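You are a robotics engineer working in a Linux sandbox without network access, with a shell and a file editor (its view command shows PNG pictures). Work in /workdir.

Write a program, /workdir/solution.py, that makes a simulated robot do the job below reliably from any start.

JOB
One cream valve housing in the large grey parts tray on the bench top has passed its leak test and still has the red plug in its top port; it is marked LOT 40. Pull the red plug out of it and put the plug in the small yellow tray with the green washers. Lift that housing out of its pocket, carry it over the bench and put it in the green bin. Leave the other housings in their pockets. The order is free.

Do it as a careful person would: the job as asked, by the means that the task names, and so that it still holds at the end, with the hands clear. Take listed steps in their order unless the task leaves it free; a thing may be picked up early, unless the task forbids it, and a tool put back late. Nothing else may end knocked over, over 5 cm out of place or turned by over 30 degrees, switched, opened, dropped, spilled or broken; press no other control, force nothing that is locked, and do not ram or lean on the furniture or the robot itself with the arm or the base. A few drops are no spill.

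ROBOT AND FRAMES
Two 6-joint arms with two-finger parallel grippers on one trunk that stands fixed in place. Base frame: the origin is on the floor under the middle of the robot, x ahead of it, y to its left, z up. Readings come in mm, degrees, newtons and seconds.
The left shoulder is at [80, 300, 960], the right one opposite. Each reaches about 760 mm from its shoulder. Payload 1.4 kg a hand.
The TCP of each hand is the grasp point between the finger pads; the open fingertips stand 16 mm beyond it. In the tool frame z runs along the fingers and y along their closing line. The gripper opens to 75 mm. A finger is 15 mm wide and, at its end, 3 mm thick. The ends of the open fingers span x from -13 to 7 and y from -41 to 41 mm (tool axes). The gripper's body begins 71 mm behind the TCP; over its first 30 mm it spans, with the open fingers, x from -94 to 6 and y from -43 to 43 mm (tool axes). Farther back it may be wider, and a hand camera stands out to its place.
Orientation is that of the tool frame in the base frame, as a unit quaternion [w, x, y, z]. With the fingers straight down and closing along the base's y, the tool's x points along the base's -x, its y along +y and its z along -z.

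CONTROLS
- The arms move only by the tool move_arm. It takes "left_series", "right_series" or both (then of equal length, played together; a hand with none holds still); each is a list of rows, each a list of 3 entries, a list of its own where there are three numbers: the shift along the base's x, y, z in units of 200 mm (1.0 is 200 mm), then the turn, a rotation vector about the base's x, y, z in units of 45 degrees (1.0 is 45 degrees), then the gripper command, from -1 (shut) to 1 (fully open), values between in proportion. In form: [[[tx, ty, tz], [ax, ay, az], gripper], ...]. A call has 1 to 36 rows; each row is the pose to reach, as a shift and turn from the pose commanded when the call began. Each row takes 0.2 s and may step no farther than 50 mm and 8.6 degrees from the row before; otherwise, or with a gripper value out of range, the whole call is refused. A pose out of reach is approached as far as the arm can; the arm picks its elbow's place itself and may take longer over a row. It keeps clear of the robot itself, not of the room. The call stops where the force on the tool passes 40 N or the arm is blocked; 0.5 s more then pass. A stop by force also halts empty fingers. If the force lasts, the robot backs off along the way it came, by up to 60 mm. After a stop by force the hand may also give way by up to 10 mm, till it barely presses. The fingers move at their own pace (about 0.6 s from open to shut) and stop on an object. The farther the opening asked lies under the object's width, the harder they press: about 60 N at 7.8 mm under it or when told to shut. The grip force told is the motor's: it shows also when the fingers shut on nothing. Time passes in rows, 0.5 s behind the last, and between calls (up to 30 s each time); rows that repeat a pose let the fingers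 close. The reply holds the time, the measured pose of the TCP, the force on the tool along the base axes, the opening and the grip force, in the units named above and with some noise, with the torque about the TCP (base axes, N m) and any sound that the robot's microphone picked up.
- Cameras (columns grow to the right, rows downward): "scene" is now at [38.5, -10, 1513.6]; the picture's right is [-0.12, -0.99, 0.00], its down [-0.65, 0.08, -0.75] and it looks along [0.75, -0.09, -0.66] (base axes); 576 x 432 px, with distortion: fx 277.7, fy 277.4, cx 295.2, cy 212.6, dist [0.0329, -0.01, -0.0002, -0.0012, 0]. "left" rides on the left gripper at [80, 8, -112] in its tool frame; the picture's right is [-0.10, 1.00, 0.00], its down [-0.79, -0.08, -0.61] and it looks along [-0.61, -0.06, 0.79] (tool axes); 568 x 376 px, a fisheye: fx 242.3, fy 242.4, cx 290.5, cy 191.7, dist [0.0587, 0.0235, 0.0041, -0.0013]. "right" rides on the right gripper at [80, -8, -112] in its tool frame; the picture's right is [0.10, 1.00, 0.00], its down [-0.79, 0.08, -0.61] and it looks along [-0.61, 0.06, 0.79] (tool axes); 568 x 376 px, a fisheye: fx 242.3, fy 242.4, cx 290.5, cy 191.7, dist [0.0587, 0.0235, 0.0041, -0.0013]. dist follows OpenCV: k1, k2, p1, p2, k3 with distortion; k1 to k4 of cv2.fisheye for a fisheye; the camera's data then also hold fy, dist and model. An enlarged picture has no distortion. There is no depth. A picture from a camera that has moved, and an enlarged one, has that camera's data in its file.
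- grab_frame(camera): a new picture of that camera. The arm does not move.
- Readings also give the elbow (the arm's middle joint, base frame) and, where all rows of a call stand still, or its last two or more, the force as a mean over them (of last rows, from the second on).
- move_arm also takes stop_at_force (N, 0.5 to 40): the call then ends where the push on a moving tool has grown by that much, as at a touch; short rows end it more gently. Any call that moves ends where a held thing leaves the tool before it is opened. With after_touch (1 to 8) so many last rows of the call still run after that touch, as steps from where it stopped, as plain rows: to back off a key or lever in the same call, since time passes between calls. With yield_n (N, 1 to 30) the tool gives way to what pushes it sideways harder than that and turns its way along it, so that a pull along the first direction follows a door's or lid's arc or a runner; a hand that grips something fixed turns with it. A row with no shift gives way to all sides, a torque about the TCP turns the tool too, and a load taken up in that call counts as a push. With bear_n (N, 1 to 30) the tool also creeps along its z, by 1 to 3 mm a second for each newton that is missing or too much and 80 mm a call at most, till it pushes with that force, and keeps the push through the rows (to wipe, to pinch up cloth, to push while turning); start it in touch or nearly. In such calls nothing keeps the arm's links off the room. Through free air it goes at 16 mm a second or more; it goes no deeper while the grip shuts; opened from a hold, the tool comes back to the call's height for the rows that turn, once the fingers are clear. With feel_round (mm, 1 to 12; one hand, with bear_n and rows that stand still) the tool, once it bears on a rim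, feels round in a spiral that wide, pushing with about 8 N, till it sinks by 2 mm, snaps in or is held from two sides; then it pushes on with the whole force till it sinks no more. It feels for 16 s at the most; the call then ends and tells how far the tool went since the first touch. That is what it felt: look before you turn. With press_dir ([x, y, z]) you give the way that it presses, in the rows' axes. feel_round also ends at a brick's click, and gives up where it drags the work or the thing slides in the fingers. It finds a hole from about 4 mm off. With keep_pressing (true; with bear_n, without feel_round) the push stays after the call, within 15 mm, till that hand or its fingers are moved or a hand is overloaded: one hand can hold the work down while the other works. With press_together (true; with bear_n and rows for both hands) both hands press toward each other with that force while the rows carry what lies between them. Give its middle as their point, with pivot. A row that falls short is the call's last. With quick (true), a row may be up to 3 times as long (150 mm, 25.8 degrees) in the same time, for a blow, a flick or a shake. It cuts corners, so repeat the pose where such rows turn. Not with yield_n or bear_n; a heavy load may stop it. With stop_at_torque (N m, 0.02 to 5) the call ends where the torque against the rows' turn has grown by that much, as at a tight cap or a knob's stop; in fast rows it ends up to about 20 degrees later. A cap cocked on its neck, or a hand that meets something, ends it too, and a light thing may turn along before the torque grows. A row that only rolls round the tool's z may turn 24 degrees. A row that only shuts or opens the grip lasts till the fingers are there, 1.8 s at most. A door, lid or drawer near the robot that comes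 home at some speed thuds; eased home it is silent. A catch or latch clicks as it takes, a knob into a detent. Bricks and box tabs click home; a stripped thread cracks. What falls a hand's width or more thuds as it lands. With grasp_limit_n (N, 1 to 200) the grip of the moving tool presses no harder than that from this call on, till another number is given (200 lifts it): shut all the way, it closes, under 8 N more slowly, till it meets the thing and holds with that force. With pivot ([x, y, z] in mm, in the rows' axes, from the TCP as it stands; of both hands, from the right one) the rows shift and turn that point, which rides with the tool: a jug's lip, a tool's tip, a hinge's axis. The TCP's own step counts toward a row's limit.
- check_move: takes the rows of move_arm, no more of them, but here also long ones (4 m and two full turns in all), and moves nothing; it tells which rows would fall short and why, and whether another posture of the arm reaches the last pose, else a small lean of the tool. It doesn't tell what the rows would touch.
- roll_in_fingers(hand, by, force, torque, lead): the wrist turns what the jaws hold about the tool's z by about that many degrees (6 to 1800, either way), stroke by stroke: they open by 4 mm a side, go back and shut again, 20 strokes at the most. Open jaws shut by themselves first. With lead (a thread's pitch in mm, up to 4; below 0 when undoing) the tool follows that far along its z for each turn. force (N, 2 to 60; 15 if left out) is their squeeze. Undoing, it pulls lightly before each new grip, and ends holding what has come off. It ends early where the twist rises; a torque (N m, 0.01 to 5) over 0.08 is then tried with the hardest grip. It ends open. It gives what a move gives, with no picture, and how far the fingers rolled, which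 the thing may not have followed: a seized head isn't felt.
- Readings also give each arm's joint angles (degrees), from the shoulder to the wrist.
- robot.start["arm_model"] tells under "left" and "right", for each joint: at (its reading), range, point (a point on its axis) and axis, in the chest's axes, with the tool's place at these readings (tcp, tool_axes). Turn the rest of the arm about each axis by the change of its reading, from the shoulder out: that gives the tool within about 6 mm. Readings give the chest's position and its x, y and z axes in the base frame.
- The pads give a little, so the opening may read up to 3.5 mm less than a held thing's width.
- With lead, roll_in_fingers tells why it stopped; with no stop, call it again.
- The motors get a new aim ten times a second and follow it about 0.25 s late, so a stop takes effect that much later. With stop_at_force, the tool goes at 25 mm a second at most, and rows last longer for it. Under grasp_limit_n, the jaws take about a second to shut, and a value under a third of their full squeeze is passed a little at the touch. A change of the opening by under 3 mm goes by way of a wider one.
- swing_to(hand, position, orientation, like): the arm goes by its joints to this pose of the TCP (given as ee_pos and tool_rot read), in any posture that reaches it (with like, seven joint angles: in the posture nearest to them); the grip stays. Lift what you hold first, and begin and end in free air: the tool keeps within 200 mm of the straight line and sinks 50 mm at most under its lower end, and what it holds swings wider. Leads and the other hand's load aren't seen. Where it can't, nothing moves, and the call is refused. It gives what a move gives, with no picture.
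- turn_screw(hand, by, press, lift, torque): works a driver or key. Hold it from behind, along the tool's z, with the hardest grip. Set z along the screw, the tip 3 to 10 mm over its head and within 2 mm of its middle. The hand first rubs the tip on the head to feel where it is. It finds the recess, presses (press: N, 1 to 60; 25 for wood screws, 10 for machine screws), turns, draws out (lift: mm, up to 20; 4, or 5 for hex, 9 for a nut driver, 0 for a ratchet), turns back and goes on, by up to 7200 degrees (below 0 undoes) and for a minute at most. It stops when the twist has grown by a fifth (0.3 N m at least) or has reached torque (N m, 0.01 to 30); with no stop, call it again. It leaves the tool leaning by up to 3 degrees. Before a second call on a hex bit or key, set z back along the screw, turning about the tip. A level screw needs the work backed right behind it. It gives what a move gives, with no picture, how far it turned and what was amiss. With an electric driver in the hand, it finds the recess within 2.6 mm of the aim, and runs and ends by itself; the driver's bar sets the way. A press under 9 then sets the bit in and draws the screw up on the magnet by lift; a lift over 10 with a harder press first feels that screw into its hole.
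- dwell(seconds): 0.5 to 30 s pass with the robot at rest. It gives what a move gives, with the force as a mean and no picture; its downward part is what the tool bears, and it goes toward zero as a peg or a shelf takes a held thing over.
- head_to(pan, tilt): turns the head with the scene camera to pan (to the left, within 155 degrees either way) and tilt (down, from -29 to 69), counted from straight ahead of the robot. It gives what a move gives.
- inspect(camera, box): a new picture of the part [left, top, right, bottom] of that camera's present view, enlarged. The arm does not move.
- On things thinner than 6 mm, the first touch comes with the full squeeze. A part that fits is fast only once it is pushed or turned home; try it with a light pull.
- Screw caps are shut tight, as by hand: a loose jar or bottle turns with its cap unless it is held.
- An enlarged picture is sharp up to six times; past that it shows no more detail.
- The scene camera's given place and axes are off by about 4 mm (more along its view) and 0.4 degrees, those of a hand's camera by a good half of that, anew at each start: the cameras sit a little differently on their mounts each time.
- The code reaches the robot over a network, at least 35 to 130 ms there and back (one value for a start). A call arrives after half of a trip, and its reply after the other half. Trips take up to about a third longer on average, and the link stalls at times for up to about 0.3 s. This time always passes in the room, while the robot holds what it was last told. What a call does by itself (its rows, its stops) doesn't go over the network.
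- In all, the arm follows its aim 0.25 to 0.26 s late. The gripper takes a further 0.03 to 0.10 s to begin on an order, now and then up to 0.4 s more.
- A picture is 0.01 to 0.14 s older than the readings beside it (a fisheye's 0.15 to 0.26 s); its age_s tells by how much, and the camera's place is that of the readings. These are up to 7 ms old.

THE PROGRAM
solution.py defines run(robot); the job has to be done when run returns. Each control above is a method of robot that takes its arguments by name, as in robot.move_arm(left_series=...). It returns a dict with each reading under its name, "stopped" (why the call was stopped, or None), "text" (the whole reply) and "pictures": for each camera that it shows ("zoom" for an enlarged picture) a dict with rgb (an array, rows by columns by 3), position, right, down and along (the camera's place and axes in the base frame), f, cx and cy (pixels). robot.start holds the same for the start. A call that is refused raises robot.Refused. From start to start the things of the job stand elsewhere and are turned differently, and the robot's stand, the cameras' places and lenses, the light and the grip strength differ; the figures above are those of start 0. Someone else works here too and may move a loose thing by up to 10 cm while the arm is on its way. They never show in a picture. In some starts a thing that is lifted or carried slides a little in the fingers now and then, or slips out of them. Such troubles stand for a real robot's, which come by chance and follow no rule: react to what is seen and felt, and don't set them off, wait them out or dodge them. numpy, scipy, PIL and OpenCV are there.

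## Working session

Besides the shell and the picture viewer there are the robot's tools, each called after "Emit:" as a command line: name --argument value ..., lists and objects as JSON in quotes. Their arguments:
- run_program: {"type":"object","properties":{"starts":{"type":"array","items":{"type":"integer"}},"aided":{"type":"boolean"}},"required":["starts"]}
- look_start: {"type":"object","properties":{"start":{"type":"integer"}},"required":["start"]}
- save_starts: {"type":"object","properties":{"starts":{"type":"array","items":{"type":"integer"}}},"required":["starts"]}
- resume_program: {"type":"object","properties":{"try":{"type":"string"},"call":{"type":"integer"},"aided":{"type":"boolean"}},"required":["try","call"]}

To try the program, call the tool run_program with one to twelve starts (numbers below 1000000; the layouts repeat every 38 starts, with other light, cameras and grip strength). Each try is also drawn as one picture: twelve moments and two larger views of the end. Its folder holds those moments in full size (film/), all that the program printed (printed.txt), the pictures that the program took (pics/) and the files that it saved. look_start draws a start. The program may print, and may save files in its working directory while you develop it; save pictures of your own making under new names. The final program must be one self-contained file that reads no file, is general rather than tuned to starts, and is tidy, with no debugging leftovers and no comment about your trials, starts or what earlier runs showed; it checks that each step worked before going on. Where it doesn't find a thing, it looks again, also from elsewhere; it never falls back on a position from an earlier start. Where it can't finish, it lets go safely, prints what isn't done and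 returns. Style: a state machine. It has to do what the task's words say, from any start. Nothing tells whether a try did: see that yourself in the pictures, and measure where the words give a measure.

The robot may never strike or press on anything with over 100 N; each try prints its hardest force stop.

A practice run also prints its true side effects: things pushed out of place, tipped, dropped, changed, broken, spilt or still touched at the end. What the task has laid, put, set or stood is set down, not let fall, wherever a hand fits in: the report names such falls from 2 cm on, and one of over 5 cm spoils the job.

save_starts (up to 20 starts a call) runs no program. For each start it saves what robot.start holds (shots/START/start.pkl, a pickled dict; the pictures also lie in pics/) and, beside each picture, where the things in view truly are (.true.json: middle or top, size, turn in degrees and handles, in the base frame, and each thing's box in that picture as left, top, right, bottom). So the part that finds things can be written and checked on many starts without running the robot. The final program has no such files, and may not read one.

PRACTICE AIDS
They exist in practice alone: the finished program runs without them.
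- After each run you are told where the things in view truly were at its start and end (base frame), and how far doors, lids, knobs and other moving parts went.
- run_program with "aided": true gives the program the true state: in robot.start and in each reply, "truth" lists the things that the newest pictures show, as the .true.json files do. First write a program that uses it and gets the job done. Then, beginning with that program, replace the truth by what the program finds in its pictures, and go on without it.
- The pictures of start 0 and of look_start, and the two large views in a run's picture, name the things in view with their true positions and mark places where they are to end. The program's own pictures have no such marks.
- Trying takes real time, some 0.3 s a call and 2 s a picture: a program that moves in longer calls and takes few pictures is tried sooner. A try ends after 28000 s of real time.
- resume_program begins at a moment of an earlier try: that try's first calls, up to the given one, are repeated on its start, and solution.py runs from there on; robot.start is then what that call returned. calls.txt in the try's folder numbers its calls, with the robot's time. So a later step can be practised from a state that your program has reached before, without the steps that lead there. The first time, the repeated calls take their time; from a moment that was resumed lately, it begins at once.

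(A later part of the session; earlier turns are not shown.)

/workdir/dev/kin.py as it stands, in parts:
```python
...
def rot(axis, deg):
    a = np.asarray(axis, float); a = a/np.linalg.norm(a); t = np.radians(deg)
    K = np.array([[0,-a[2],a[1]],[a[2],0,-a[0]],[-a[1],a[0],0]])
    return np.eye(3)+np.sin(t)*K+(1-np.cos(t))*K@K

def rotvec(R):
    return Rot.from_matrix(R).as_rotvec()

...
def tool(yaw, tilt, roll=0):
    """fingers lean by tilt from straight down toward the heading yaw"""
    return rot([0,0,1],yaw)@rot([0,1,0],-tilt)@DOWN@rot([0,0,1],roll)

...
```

```bash
cd /workdir/dev; cat > mv.py <<'E'
def quat(q):
    return Rot.from_quat([q[1],q[2],q[3],q[0]]).as_matrix()

class M:
    def __init__(s, robot):
        s.r=robot; s.last=robot.start
        s.grip={'left':1.,'right':1.}
    def pose(s,h):
        return np.array(s.last[h+'_ee_pos'],float), quat(s.last[h+'_tool_rot'])
    def rel(s,h,dp,dR=np.eye(3),grip=None,step=40,hold=0,**kw):
        if grip is not None: s.grip[h]=grip
        rv=np.degrees(rotvec(dR)); dp=np.array(dp,float)
        n=int(max(1,np.ceil(np.linalg.norm(dp)/step),np.ceil(np.linalg.norm(rv)/7)))
        rows=[[list(dp*k/n/200),list(rv*k/n/45),s.grip[h]] for k in range(1,n+1)]
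        rows+=[rows[-1]]*hold
        s.last=s.r.move_arm(**{h+'_series':rows},**kw)
        return s.last
    def go(s,h,p,R,**kw):
        P,Q=s.pose(h)
        return s.rel(h,np.array(p)-P,R@Q.T,**kw)
E
cat > e1.py <<'E'
def run(robot):
    m=M(robot)
    print(robot.start.keys())
    r=robot.inspect(camera='scene',box=[160,205,256,295]); print(r['text'], r.keys(), {k:(v if k!='rgb' else v.shape) for k,v in r['pictures']['zoom'].items()})
    r=robot.inspect(camera='scene',box=[240,180,420,300])
    r=m.rel('left',[0,0,200]); print(r['text'], list(r.get('pictures',{})))
    r=m.rel('right',[0,0,200]); print(r['text'])
    for p,R in (([430,163,1100],tool(0,35)),([500,163,1080],tool(0,50)),([380,163,1020],tool(0,60)),([430,270,1060],tool(-50,60))):
        r=m.go('left',p,R); print(r['text'])
        r=robot.grab_frame(camera='left'); print(r['text'])
        robot.inspect(camera='left',box=[190,30,390,230])
    r=m.go('left',[330,330,1100],tool(0,40))
    r=m.go('right',[400,-50,1100],tool(45,60))
    r=m.go('right',[500,20,1020],tool(75,70)); print(r['text'])
    r=robot.grab_frame(camera='right')
    robot.inspect(camera='right',box=[190,30,390,230])
    r=robot.grab_frame(camera='scene')
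    r=m.go('right',[400,-50,1100],tool(45,60))
E
cat kin.py mv.py e1.py > ../solution.py
```

```text
(no output)
```

Emit:
run_program --starts '[0]' --aided true

```text
start 0: the program ran to its end; ended at 18 s after 23 calls; force stops 0; side effects: none; picture: runs/004_start0/film.png
truly, at the start (base frame, mm): valve housing middle [526.0, 163.0, 960.0], turned 0.0 degrees; red port plug middle [521.0, 163.0, 993.0], turned 0.0 degrees; yellow small parts tray middle [555.0, -14.0, 912.0], turned -42.0 degrees; green parts bin middle [535.0, -275.0, 962.0], turned 8.0 degrees; valve housing middle [526.0, 373.0, 960.0], turned 0.0 degrees; parts tray middle [575.0, 320.0, 911.0], turned 90.0 degrees; valve housing middle [526.0, 478.0, 960.0], turned 0.0 degrees; top spares drawer middle [567.0, -363.0, 762.0], slid to 0.0 (shut 0.0, open 400.0); fibre sealing washer middle [561.0, -51.0, 905.0], turned -42.0 degrees; top tool drawer middle [567.0, 82.0, 762.0], slid to 0.0 (shut 0.0, open 400.0); fibre sealing washer middle [516.0, -6.0, 905.0], turned -42.0 degrees; fibre sealing washer middle [520.0, -7.0, 908.0], turned -42.0 degrees; fibre sealing washer middle [547.0, 22.0, 905.0], turned -42.0 degrees; fibre sealing washer middle [547.0, -17.0, 905.0], turned -42.0 degrees; second spares drawer middle [561.0, -363.0, 589.0], slid to 0.0 (shut 0.0, open 400.0); fibre sealing washer middle [589.0, -22.0, 908.0], turned -42.0 degrees
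truly, at the end (base frame, mm): valve housing middle [526.0, 163.0, 960.0], turned 0.0 degrees; red port plug middle [521.0, 163.0, 993.0], turned 0.0 degrees; yellow small parts tray middle [555.0, -14.0, 912.0], turned -42.0 degrees; green parts bin middle [535.0, -275.0, 962.0], turned 8.0 degrees; fibre sealing washer middle [520.0, -7.0, 908.0], turned -42.0 degrees; fibre sealing washer middle [516.0, -6.0, 905.0], turned -42.0 degrees; fibre sealing washer middle [547.0, -17.0, 905.0], turned -42.0 degrees; fibre sealing washer middle [561.0, -51.0, 905.0], turned -42.0 degrees; fibre sealing washer middle [547.0, 22.0, 905.0], turned -42.0 degrees; valve housing middle [526.0, 373.0, 960.0], turned 0.0 degrees; fibre sealing washer middle [589.0, -22.0, 908.0], turned -42.0 degrees; fibre sealing washer middle [592.0, -22.0, 905.0], turned -42.0 degrees; valve housing middle [526.0, 478.0, 960.0], turned 0.0 degrees; parts tray middle [575.0, 320.0, 911.0], turned 90.0 degrees; top tool drawer middle [567.0, 82.0, 762.0], slid to 0.0 (shut 0.0, open 400.0)
truly, parts that move: top spares drawer slides from 0 (shut) to 400 (open) mm: 0 at the start, 0 to 0 on the way, 0 at the end; top tool drawer slides from 0 (shut) to 400 (open) mm: 0 at the start, 0 to 0 on the way, 0 at the end; second spares drawer slides from 0 (shut) to 400 (open) mm: 0 at the start, 0 to 0 on the way, 0 at the end; parts scale tare button slides from 0 (shut) to 2 (open) mm: -0 at the start, -0 to -0 on the way, -0 at the end
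xes: [[1.0, 0.0, 0.0], [0.0, 1.0, 0.0], [0.0, 0.0, 1.0]]
head pan, tilt: [-6.8, 41.3]
taken
time: 7.2
left_ee_pos: [383.2, 164.4, 1012.6]
left_tool_rot: [0.494, 0.001, 0.869, 0.007]
left_ft_force: [4.3, -2.5, 2.1]
left_wrist_torque: [-0.02, 0.1, -0.08]
left_grip_width: 75.1
left_gripper_force: 0.1
left_joint angles: [34.2, -18.7, 0.0, 129.5, 15.2, 119.4, 18.8]
left_elbow: [5.3, 333.6, 1210.0]
right_ee_pos: [308.2, -299.0, 1036.2]
right_tool_rot: [0.009, -0.003, 1.0, 0.002]
right_ft_force: [-2.5, 0.1, -1.4]
right_wrist_torque: [0.01, -0.03, -0.04]
right_grip_width: 75.1
right_gripper_force: 0.0
right_joint angles: [0.1, 4.7, 0.0, 86.7, 87.6, 89.8, -0.2]
right_elbow: [103.8, -298.8, 1221.3]
left joints allow a turn about the tool's z of: [140.0, -100.0]
chest position: [0.2, 0.1, 960.0]
chest axes: [[1.0, 0.0, 0.0], [0.0, 1.0, 0.0], [0.0, 0.0, 1.0]]
head pan, tilt: [-6.8, 41.3]
taken
time: 9.4
left_ee_pos: [428.5, 269.4, 1061.0]
left_tool_rot: [0.455, 0.363, 0.786, -0.21]
left_ft_force: [-4.3, -2.1, -3.6]
left_wrist_torque: [-0.01, -0.03, 0.04]
left_grip_width: 75.1
left_gripper_force: 0.0
left_joint angles: [-12.2, -4.9, 0.0, 105.0, 40.5, 40.2, -42.9]
left_elbow: [58.1, 297.3, 1222.6]
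right_ee_pos: [308.3, -299.1, 1036.2]
right_tool_rot: [0.009, -0.003, 1.0, 0.002]
right_ft_force: [-2.9, 0.5, -1.8]
right_wrist_torque: [0.0, -0.04, 0.02]
right_grip_width: 75.1
right_gripper_force: 0.0
right_joint angles: [0.1, 4.7, 0.0, 86.7, 87.6, 89.8, -0.2]
right_elbow: [103.8, -298.8, 1221.3]
left joints allow a turn about the tool's z of: [70.0, -170.0]
chest position: [0.2, 0.1, 960.0]
chest axes: [[1.0, 0.0, 0.0], [0.0, 1.0, 0.0], [0.0, 0.0, 1.0]]
head pan, tilt: [-6.8, 41.3]
taken
time: 15.9
left_ee_pos: [332.2, 331.8, 1095.3]
left_tool_rot: [0.341, 0.002, 0.94, -0.003]
left_ft_force: [0.6, 0.1, -2.0]
left_wrist_torque: [0.01, -0.02, -0.05]
left_grip_width: 75.1
left_gripper_force: 0.0
left_joint angles: [-9.4, -21.2, 0.0, 101.1, 60.7, 83.5, -7.3]
left_elbow: [-15.0, 285.9, 1208.2]
right_ee_pos: [498.0, 21.2, 1015.7]
right_tool_rot: [0.453, -0.5, 0.651, 0.349]
right_ft_force: [-7.1, -2.1, -1.8]
right_wrist_torque: [-0.05, 0.03, -0.07]
right_grip_width: 75.1
right_gripper_force: 0.1
right_joint angles: [24.7, 24.8, 0.0, 89.9, 5.4, 43.7, -22.7]
right_elbow: [181.1, -244.5, 1199.3]
right joints allow a turn about the tool's z of: [140.0, -90.0]
chest position: [0.2, 0.1, 960.0]
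chest axes: [[1.0, 0.0, 0.0], [0.0, 1.0, 0.0], [0.0, 0.0, 1.0]]
head pan, tilt: [-6.8, 41.3]
```

```bash
cd /workdir/runs/004_start0; ls . pics film; cat calls.txt; head -c 2500 printed.txt
```

```text
.:
calls.txt
film
film.png
pics
printed.txt
solution.py

film:
00_0s.png
01_0s.png
02_6s.png
03_6s.png
04_6s.png
05_12s.png
06_12s.png
07_16s.png
08_16s.png
09_16s.png
10_18s.png
11_18s.png

pics:
000_left.json
000_left.png
000_right.json
000_right.png
000_scene.json
000_scene.png
001_zoom.json
001_zoom.png
002_zoom.json
002_zoom.png
006_left.json
006_left.png
007_zoom.json
007_zoom.png
010_left.json
010_left.png
011_zoom.json
011_zoom.png
013_left.json
013_left.png
014_zoom.json
014_zoom.png
016_left.json
016_left.png
017_zoom.json
017_zoom.png
022_right.json
022_right.png
023_zoom.json
023_zoom.png
024_scene.json
024_scene.png
1 0.1 s inspect
2 0.1 s inspect
3 1.5 s move_arm
4 2.8 s move_arm
5 4.4 s move_arm
6 4.4 s grab_frame
7 4.4 s inspect
8 5.6 s move_arm
9 5.6 s grab_frame
10 5.7 s inspect
11 7.2 s move_arm
12 7.2 s grab_frame
13 7.2 s inspect
14 9.4 s move_arm
15 9.4 s grab_frame
16 9.5 s inspect
17 11.6 s move_arm
18 14.4 s move_arm
19 15.9 s move_arm
20 16.0 s grab_frame
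21 16.0 s inspect
22 16.1 s grab_frame
23 17.6 s move_arm
dict_keys(['stopped', 'text', 'time', 'left_ee_pos', 'left_tool_rot', 'left_ft_force', 'left_wrist_torque', 'left_grip_width', 'left_gripper_force', 'left_joint angles', 'left_elbow', 'right_ee_pos', 'right_tool_rot', 'right_ft_force', 'right_wrist_torque', 'right_grip_width', 'right_gripper_force', 'right_joint angles', 'right_elbow', 'chest position', 'chest axes', 'head pan, tilt', 'truth', 'pictures', 'arm_model'])
4.85 times; it has an f, cx and cy of its own dict_keys(['stopped', 'text', '4.85 times; it has an f, cx and cy of its own', 'truth', 'pictures']) {'position': array([  38.5,  -10. , 1513.6]), 'right': array([-0.1179, -0.993 ,  0.    ]), 'down': array([-0.6547,  0.0778, -0.7518]), 'along': array([ 0.7466, -0.0887, -0.6593]), 'f': 1345.6, 'cx': 707.2, 'cy': 36.8, 'age_s': 0.08, 'rgb': (435, 576, 3)}
time: 1.5
left_ee_pos: [305.6, 299.6, 1034.2]
left_tool_rot: [0.003, 0.0, 1.0, -0.005]
left_ft_force: [-3.5, 1.5, -3.3]
left_wrist_torque: [-0.03, -0.06, -0.05]
left_grip_width: 75.1
left_gripper_force: 0.0
left_joint angles: [-0.3, 4.6, 0.0, 87.4, 87.7, 89.4, -0.3]
left_elbow: [98.1, 301.4, 1224.1]
left hand out of reach, approached as far as the arm can: row 4 (row 4: joint 4 at its end (1 is at the shoulder); short by 8.0 mm and 0.0 degrees)
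right_ee_pos: [307.4, -299.1, 884.5]
right_tool_rot: [0.005, -0.003, 1.0, 0.002]
right_ft_force: [0.8, 0.4, 0.6]
right_wrist_torque: [-0.02, 0.0, 0.0]
right_grip_width: 75.1
right_gripper_force: 0.0
right_joint angles: [0.1, 7.8, 0.0, 118.3, 53.3, 89.8, -0.2]
right_elbow: [113.6, -298.6, 1222.7]
left joints allow a turn about the tool's z of: [120.0, -120.0]
chest position: [0.2, 0.1, 960.0]
chest axes: [[1.0, 0.0, 0.0], [0.0, 1.0, 0.0], [0.0, 0.0, 1.0]]
head pan, tilt: [-6.8, 41.3] []
time: 2.8
left_ee_pos: [305.7, 299.6, 1034.3]
left_tool_rot: [0.003, 0.001, 1.0, -0.005]
left_ft_force: [-1.8, 0.2, -2.2]
left_wrist_torque: [0.0, 0.0, -0.02]
left_grip_width: 75.1
left_gripper_force: 0.1
left_joint angles: [-0.2, 4.6, 0.0, 87.4, 87.6, 89.4, -0.3]
left_elbow: [98.1, 301.4, 1224.1]
right_ee_pos: [308.0, -299.1, 1036.1]
right_tool_rot: [0.009, -0.003, 1.0, 0.002]
right_ft_force: [-3.6, -0.1, -1.8]
right_wrist_torque: [0.0, -0.05, 0.0]
right_grip_width: 75.1
right_gripper_force: 0.1
right_joint angles: [0.1, 4.7, 0.0, 86.7, 87.6, 89.8, -0.2]
right_elbow: [103.8, -298.8, 1221.3]
right hand out of reach, approached as far as the arm can: row 4 (row 4: joint 4 at its end (1 is at the shoulder); short by 11.0 mm and
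```

View /workdir/runs/004_start0/film.png

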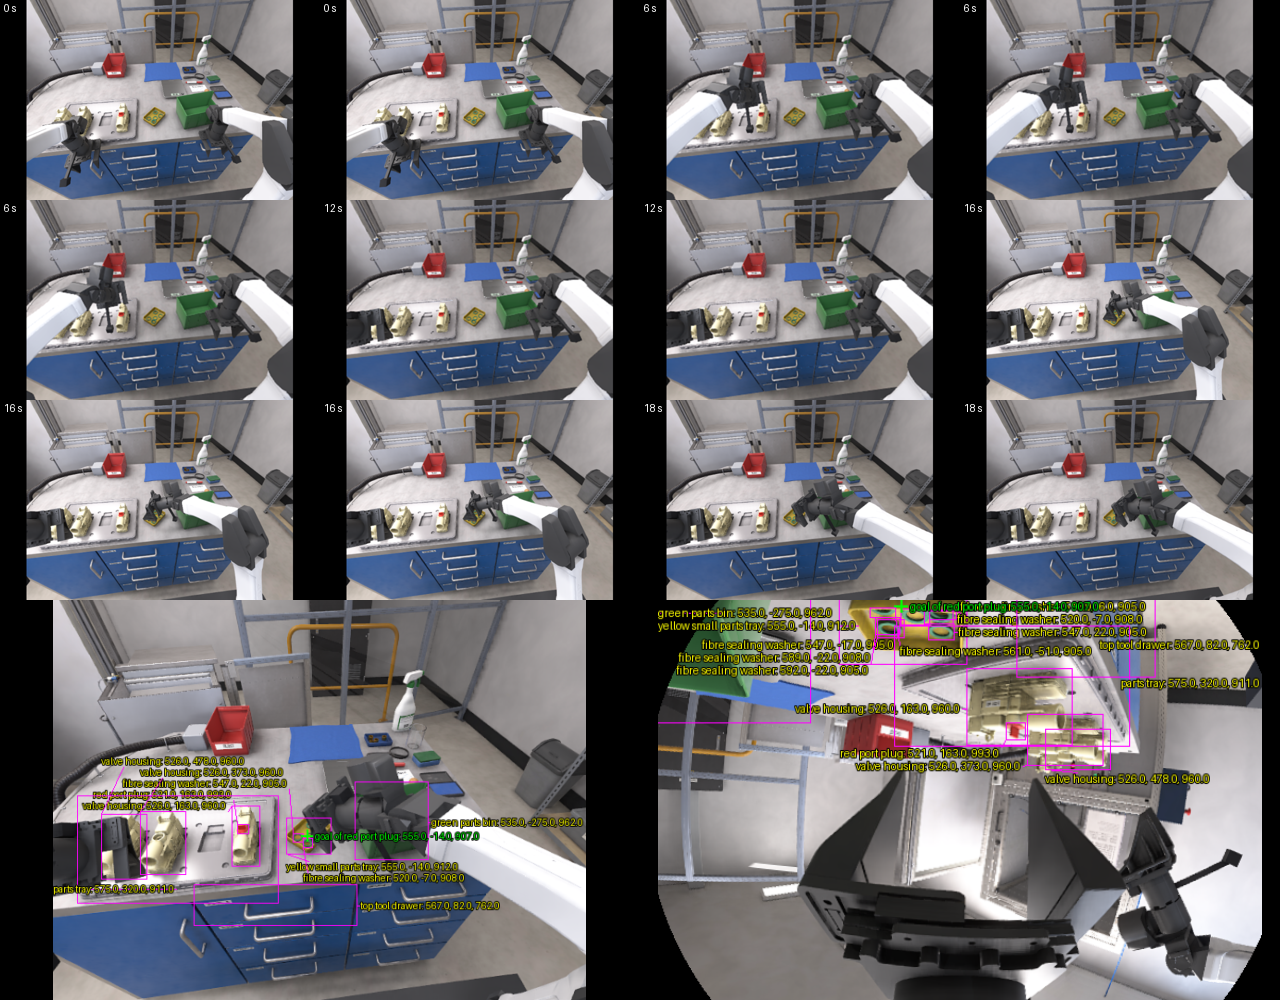

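```bash
cd /workdir/runs/004_start0/pics; python3 -c "
import cv2,numpy as np
def L(n,r=False):
    im=cv2.imread(n+'.png'); 
    if r: im=im[::-1,::-1]
    o=np.zeros((440,576,3),np.uint8); o[:im.shape[0],:im.shape[1]]=im[:440,:576]; return o
cv2.imwrite('/workdir/pics/a.png',np.vstack([np.hstack([L('001_zoom'),L('002_zoom'),L('006_left',1)]),np.hstack([L('010_left',1),L('013_left',1),L('016_left',1)]),np.hstack([L('022_right',1),L('023_zoom',1),L('017_zoom',1)])]))
"
```

```text
(no output)
```

View /workdir/pics/a.png

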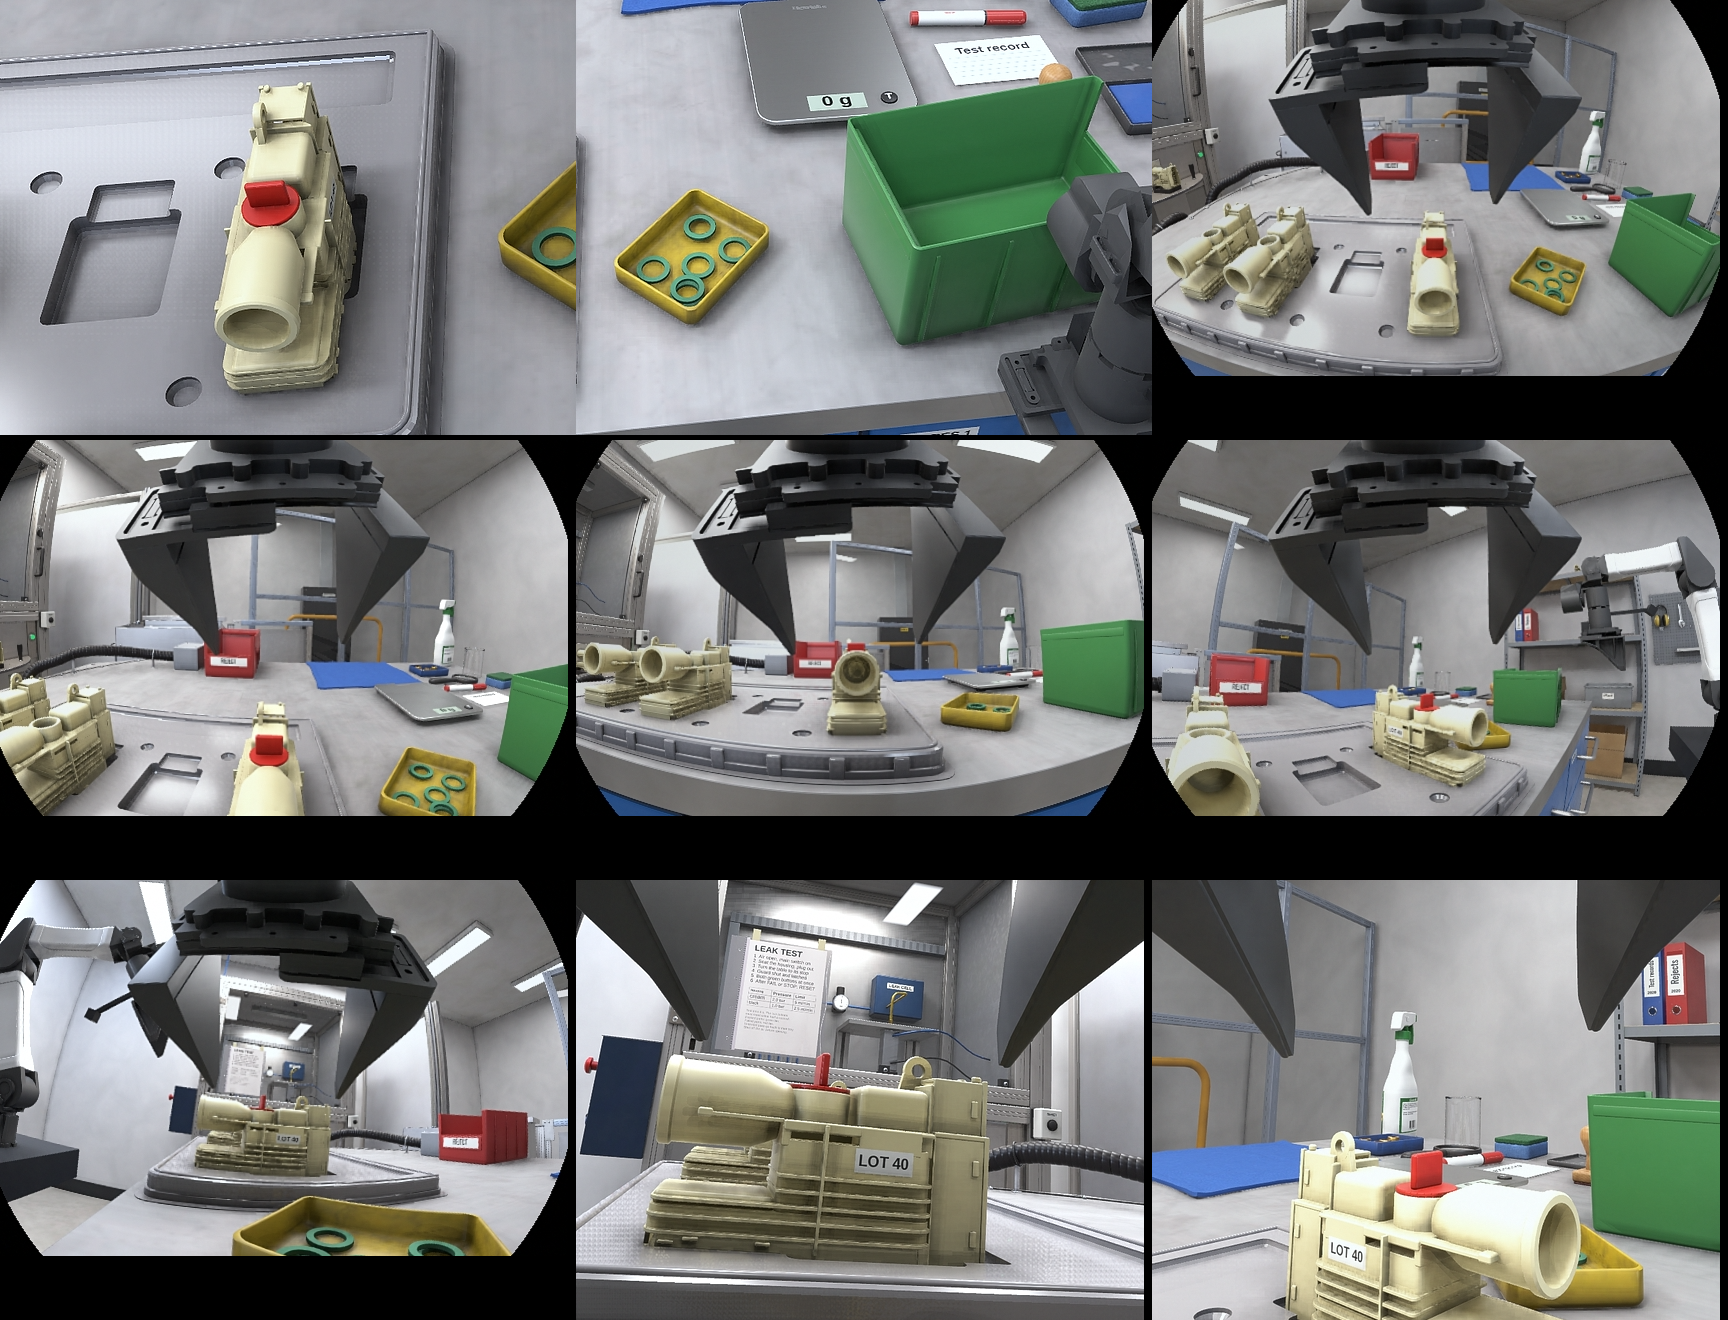

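```bash
cd /workdir/dev; cat > cam.py <<'E'
import cv2
class Cam:
    def __init__(s,d,rgb=None):
        s.rgb=d.get('rgb',rgb); s.p=np.array(d['position'],float)
        u,_,v=np.linalg.svd(np.array([d['right'],d['down'],d['along']],float).T); s.R=u@v
        s.f=np.array([d['f'],d.get('fy',d['f'])]); s.c=np.array([d['cx'],d['cy']])
        s.model=d.get('model'); s.dist=np.array(d.get('dist',[0]*5),float)
    def local(s,L):
        x,y,z=L[...,0],L[...,1],L[...,2]
        if s.model=='fisheye':
            r=np.maximum(np.hypot(x,y),1e-9); t=np.arctan2(r,z); k=s.dist; t2=t*t
            g=t*(1+t2*(k[0]+t2*(k[1]+t2*(k[2]+t2*k[3]))))/r
            u,v=x*g,y*g
        else:
            z=np.maximum(z,1e-3);x=x/z;y=y/z;k1,k2,p1,p2,k3=s.dist;r2=x*x+y*y;g=1+r2*(k1+r2*(k2+r2*k3))
            u=x*g+2*p1*x*y+p2*(r2+2*x*x);v=y*g+p1*(r2+2*y*y)+2*p2*x*y
        return np.stack([u,v],-1)*s.f+s.c
    def project(s,P):
        return s.local((np.asarray(P,float)-s.p)@s.R)
    def rays(s,uv):
        uv=np.asarray(uv,float).reshape(-1,1,2)
        K=np.array([[s.f[0],0,s.c[0]],[0,s.f[1],s.c[1]],[0,0,1]])
        n=(cv2.fisheye.undistortPoints(uv,K,s.dist) if s.model=='fisheye' else cv2.undistortPoints(uv,K,s.dist)).reshape(-1,2)
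        L=np.c_[n,np.ones(len(n))]; L/=np.linalg.norm(L,axis=1)[:,None]
        return L@s.R.T
E
cat > util.py <<'E'
exec(open('/workdir/dev/kin.py').read()); exec(open('/workdir/dev/cam.py').read())
import json,pickle,glob
np.set_printoptions(precision=1,suppress=True,linewidth=160)
def load(n):
    return Cam(json.load(open(n+'.json')),cv2.imread(n+'.png')[:,:,::-1].copy())
def box_edges(c,size,yaw=0):
    R=rot([0,0,1],yaw); s=np.array(size)/2; out=[]
    import itertools
    C=[np.array(k) for k in itertools.product((-1,1),repeat=3)]
    for a in C:
        for b in C:
            if np.abs(a-b).sum()==2 and (a<=b).all(): out.append(np.array(c)+(np.linspace(a,b,12)*s)@R.T)
    return out
def draw(im,cam,lines,col=(255,0,255),k=1):
    for l in lines:
        uv=(cam.project(l)+.5)*k-.5
        cv2.polylines(im,[np.clip(uv*16,-1e6,1e6).astype(np.int32)],False,col,1,cv2.LINE_AA,4)
def grid(ims,n,path):
    h=max(i.shape[0] for i in ims);w=max(i.shape[1] for i in ims)
    o=np.zeros((h*((len(ims)+n-1)//n),w*n,3),np.uint8)
    for k,i in enumerate(ims): o[k//n*h:k//n*h+i.shape[0],k%n*w:k%n*w+i.shape[1]]=i if i.ndim==3 else i[...,None]
    cv2.imwrite(path,o[:,:,::-1])
E
python3 - <<'E'
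exec(open('/workdir/dev/util.py').read())
T=json.load(open('/workdir/shots/0/pics/000_scene.true.json'))['things']
L=[]
for t in T:
    if 'size' in t and 'washer' not in t['name']: L+=box_edges(t['centre'],t['size'],t['yaw'])
ims=[]
for n in ('001_zoom','002_zoom','006_left','010_left','013_left','022_right'):
    c=load('/workdir/runs/004_start0/pics/'+n); im=c.rgb.copy(); draw(im,c,L)
    ims.append(im if 'zoom' in n else im[::-1,::-1])
grid(ims,3,'/workdir/pics/a.png')
E
```

```text
(no output)
```

View /workdir/pics/a.png

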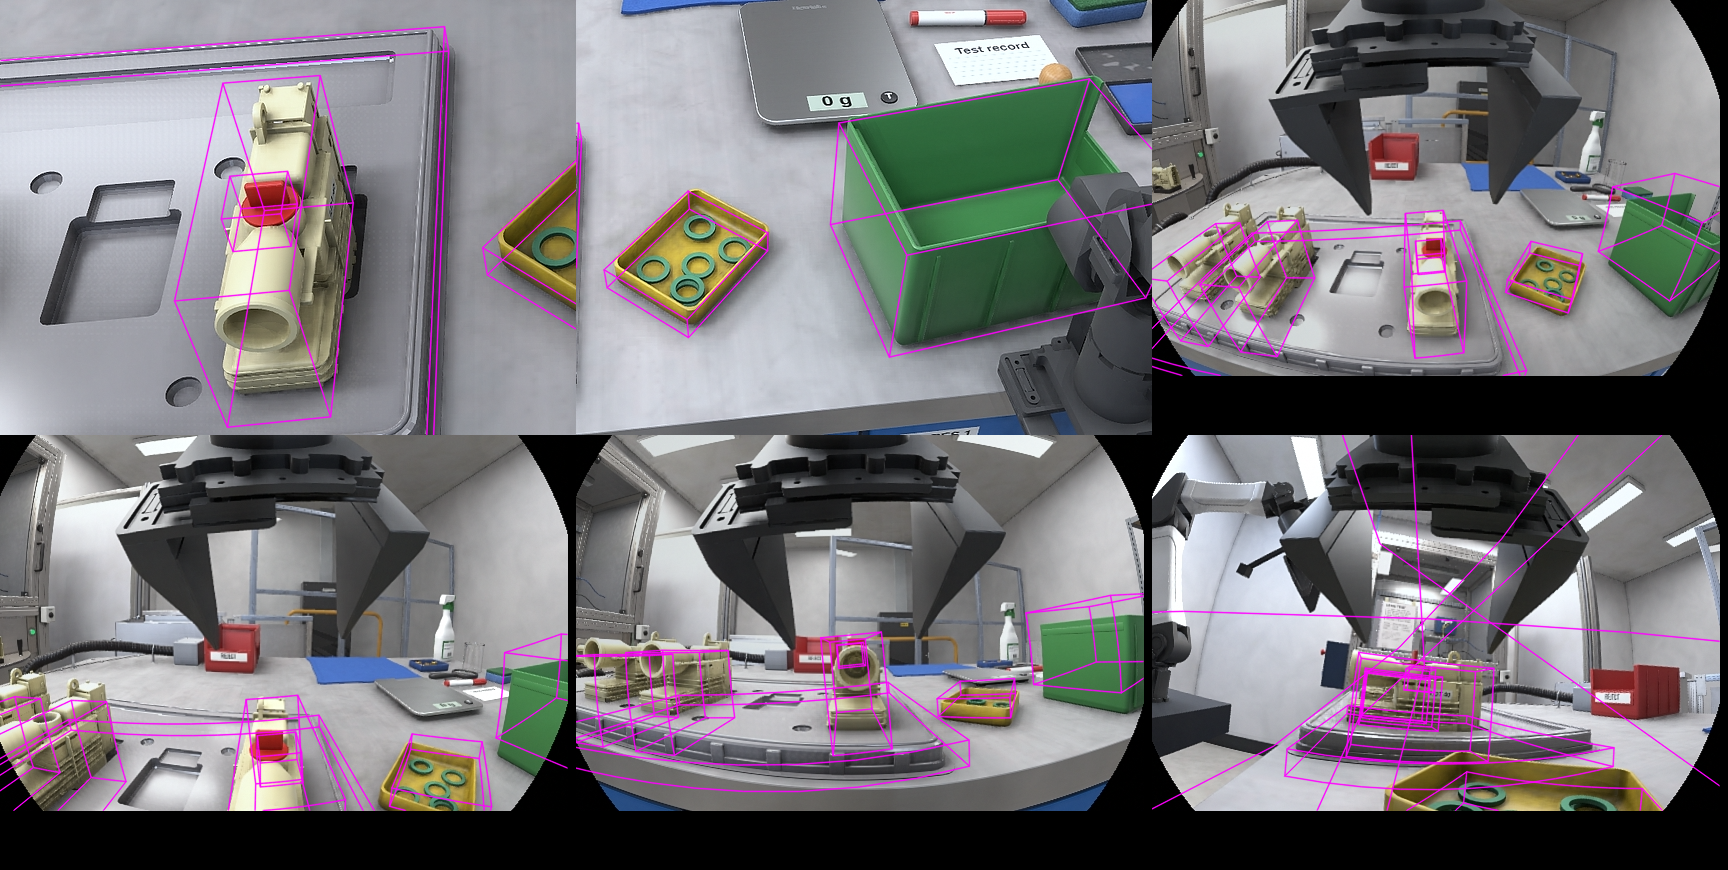

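```bash
cd /workdir/dev; cat > e2.py <<'E'
def zoom(robot,h,c,size):
    r=robot.grab_frame(camera=h); cam=Cam(r['pictures'][h])
    import itertools
    P=np.array(c)+np.array(list(itertools.product((-.5,.5),repeat=3)))*size
    uv=cam.project(P); lo=uv.min(0)-12; hi=uv.max(0)+12
    H,W=cam.rgb.shape[:2]
    return robot.inspect(camera=h,box=[int(max(0,lo[0])),int(max(0,lo[1])),int(min(W,hi[0])),int(min(H,hi[1]))])
def run(robot):
    m=M(robot)
    H=[526,163,960];S=[148,52,104]
    m.rel('left',[0,0,140]); m.rel('right',[0,0,140])
    for p,R in (([330,163,1100],tool(0,35)),([330,163,990],tool(0,55)),([430,163,1100],tool(0,30)),([490,163,1050],tool(0,30)),([510,163,1025],tool(0,35)),([470,163,1080],tool(0,35)),([440,290,1090],tool(-50,40)),([480,290,1080],tool(-75,40))):
        r=m.go('left',p,R,hold=2); print(r['left_ee_pos'],r['left_joint angles'],r['stopped'])
        zoom(robot,'left',H,S)
        if p[0]>485: zoom(robot,'left',[521,163,998],[30,30,20])
    r=m.go('left',[330,330,1100],tool(0,40))
    r=m.go('right',[400,-50,1100],tool(45,60))
    for p,R in (([526,-30,1020],tool(85,55)),([526,40,1030],tool(85,62)),([600,30,1050],tool(100,62)),([450,40,1040],tool(55,55))):
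        r=m.go('right',p,R,hold=2); print(r['right_ee_pos'],r['right_joint angles'],r['stopped'])
        zoom(robot,'right',H,S)
        if p[1]==40 and p[0]>500: zoom(robot,'right',[521,163,998],[30,30,20])
    r=m.go('right',[400,-50,1100],tool(45,60))
E
cat kin.py cam.py mv.py e2.py > ../solution.py
```

```text
(no output)
```

Emit:
run_program --starts '[0]' --aided true

```text
start 0: the program ran to its end; ended at 31 s after 47 calls; force stops 0; side effects: good bin was pushed out of place; picture: runs/005_start0/film.png
truly, at the start (base frame, mm): valve housing middle [526.0, 163.0, 960.0], turned 0.0 degrees; red port plug middle [521.0, 163.0, 993.0], turned 0.0 degrees; yellow small parts tray middle [555.0, -14.0, 912.0], turned -42.0 degrees; green parts bin middle [535.0, -275.0, 962.0], turned 8.0 degrees; valve housing middle [526.0, 373.0, 960.0], turned 0.0 degrees; parts tray middle [575.0, 320.0, 911.0], turned 90.0 degrees; valve housing middle [526.0, 478.0, 960.0], turned 0.0 degrees; top spares drawer middle [567.0, -363.0, 762.0], slid to 0.0 (shut 0.0, open 400.0); fibre sealing washer middle [561.0, -51.0, 905.0], turned -42.0 degrees; top tool drawer middle [567.0, 82.0, 762.0], slid to 0.0 (shut 0.0, open 400.0); fibre sealing washer middle [516.0, -6.0, 905.0], turned -42.0 degrees; fibre sealing washer middle [520.0, -7.0, 908.0], turned -42.0 degrees; fibre sealing washer middle [547.0, 22.0, 905.0], turned -42.0 degrees; fibre sealing washer middle [547.0, -17.0, 905.0], turned -42.0 degrees; second spares drawer middle [561.0, -363.0, 589.0], slid to 0.0 (shut 0.0, open 400.0); fibre sealing washer middle [589.0, -22.0, 908.0], turned -42.0 degrees
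truly, at the end (base frame, mm): valve housing middle [526.0, 163.0, 960.0], turned 0.0 degrees; red port plug middle [521.0, 163.0, 993.0], turned 0.0 degrees; yellow small parts tray middle [555.0, -14.0, 912.0], turned -42.0 degrees; green parts bin middle [529.0, -267.0, 962.0], turned -32.0 degrees; fibre sealing washer middle [520.0, -7.0, 908.0], turned -42.0 degrees; fibre sealing washer middle [516.0, -6.0, 905.0], turned -42.0 degrees; fibre sealing washer middle [547.0, -17.0, 905.0], turned -42.0 degrees; fibre sealing washer middle [561.0, -51.0, 905.0], turned -42.0 degrees; fibre sealing washer middle [547.0, 22.0, 905.0], turned -42.0 degrees; valve housing middle [526.0, 373.0, 960.0], turned 0.0 degrees; fibre sealing washer middle [589.0, -22.0, 908.0], turned -42.0 degrees; fibre sealing washer middle [592.0, -22.0, 905.0], turned -42.0 degrees; valve housing middle [526.0, 478.0, 960.0], turned 0.0 degrees; parts tray middle [575.0, 320.0, 911.0], turned 90.0 degrees; top tool drawer middle [567.0, 82.0, 762.0], slid to 0.0 (shut 0.0, open 400.0)
truly, parts that move: top spares drawer slides from 0 (shut) to 400 (open) mm: 0 at the start, 0 to 0 on the way, 0 at the end; top tool drawer slides from 0 (shut) to 400 (open) mm: 0 at the start, 0 to 0 on the way, 0 at the end; second spares drawer slides from 0 (shut) to 400 (open) mm: 0 at the start, 0 to 0 on the way, 0 at the end; parts scale tare button slides from 0 (shut) to 2 (open) mm: -0 at the start, -0 to -0 on the way, -0 at the end; second tool drawer slides from 0 (shut) to 400 (open) mm: 0 at the start, 0 to 0 on the way, 0 at the end
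[329.0, 165.7, 1098.8] [32.7, -7.9, 0.0, 87.4, 70.5, 107.9, 27.4] None
[332.9, 161.4, 996.4] [40.5, -25.9, 0.0, 134.5, 23.3, 122.1, 26.4] None
[427.4, 163.2, 1101.6] [23.2, 15.2, 0.0, 60.9, 75.1, 101.9, 20.3] None
[490.4, 162.6, 1049.4] [19.6, 26.3, 0.0, 57.9, 67.5, 99.6, 17.2] None
[511.1, 159.8, 1014.4] [19.5, 24.9, 0.0, 69.7, 53.3, 100.6, 16.4] None
[471.2, 168.1, 1085.5] [20.6, 17.4, 0.0, 64.1, 64.5, 101.6, 16.7] None
[439.2, 288.3, 1094.8] [-7.7, 10.8, 0.0, 70.2, 74.0, 56.8, -49.9] None
[461.2, 288.0, 1086.4] [-8.3, 23.3, 0.0, 54.4, 86.9, 52.2, -66.8] None
[515.1, -29.3, 1038.5] [19.9, 39.4, 0.0, 48.6, 59.5, 42.6, -50.3] None
[542.4, 37.4, 1057.4] [24.5, 45.7, 0.0, 40.8, 45.6, 40.7, -40.7] None
[544.2, 45.8, 1073.9] [24.6, 51.2, 0.0, 28.0, 52.1, 38.1, -42.9] None
[448.8, 33.6, 969.9] [34.6, 22.2, 0.0, 92.2, 17.8, 69.4, -6.2] None
```

```bash
cd /workdir/runs/005_start0; ls pics/*.png film; tail -22 calls.txt; cd /workdir; python3 - <<'E'
exec(open('/workdir/dev/util.py').read())
fs=sorted(glob.glob('/workdir/runs/005_start0/film/*.png'))[-6:]
grid([cv2.imread(f)[:,:,::-1] for f in fs],3,'/workdir/pics/a.png')
fs=sorted(glob.glob('/workdir/runs/005_start0/pics/*zoom.png'))
print([(f[-12:],cv2.imread(f).shape) for f in fs])
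ims=[]
for f in fs:
    im=cv2.imread(f)[::-1,::-1,::-1].copy(); im=cv2.resize(im,None,fx=.7,fy=.7,interpolation=cv2.INTER_AREA); cv2.putText(im,f[-12:-9],(5,20),0,.7,(255,0,255),2); ims.append(im)
grid(ims,4,'/workdir/pics/b.png')
E
```

```text
pics/000_left.png
pics/000_right.png
pics/000_scene.png
pics/004_left.png
pics/005_zoom.png
pics/008_left.png
pics/009_zoom.png
pics/011_left.png
pics/012_zoom.png
pics/014_left.png
pics/015_zoom.png
pics/016_left.png
pics/017_zoom.png
pics/019_left.png
pics/020_zoom.png
pics/021_left.png
pics/022_zoom.png
pics/025_left.png
pics/026_zoom.png
pics/028_left.png
pics/029_zoom.png
pics/032_left.png
pics/033_zoom.png
pics/038_right.png
pics/039_zoom.png
pics/041_right.png
pics/042_zoom.png
pics/043_right.png
pics/044_zoom.png
pics/046_right.png
pics/047_zoom.png
pics/050_right.png
pics/051_zoom.png

film:
00_0s.png
01_6s.png
02_6s.png
03_12s.png
04_12s.png
05_17s.png
06_17s.png
07_22s.png
08_22s.png
09_29s.png
10_29s.png
11_31s.png
26 15.6 s grab_frame
27 15.6 s inspect
28 16.8 s move_arm
29 16.8 s grab_frame
30 16.9 s inspect
31 19.4 s move_arm
32 22.3 s move_arm
33 24.4 s move_arm
34 24.5 s grab_frame
35 24.5 s inspect
36 26.0 s move_arm
37 26.0 s grab_frame
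38 26.1 s inspect
39 26.1 s grab_frame
40 26.2 s inspect
41 26.9 s move_arm
42 27.0 s grab_frame
43 27.0 s inspect
44 29.2 s move_arm
45 29.2 s grab_frame
46 29.3 s inspect
47 30.8 s move_arm
[('005_zoom.png', (568, 568, 3)), ('009_zoom.png', (568, 568, 3)), ('012_zoom.png', (568, 568, 3)), ('015_zoom.png', (568, 568, 3)), ('017_zoom.png', (568, 568, 3)), ('020_zoom.png', (568, 568, 3)), ('022_zoom.png', (568, 568, 3)), ('026_zoom.png', (568, 568, 3)), ('029_zoom.png', (568, 568, 3)), ('033_zoom.png', (568, 568, 3)), ('039_zoom.png', (568, 568, 3)), ('042_zoom.png', (568, 568, 3)), ('044_zoom.png', (568, 568, 3)), ('047_zoom.png', (568, 568, 3)), ('051_zoom.png', (568, 568, 3))]
```

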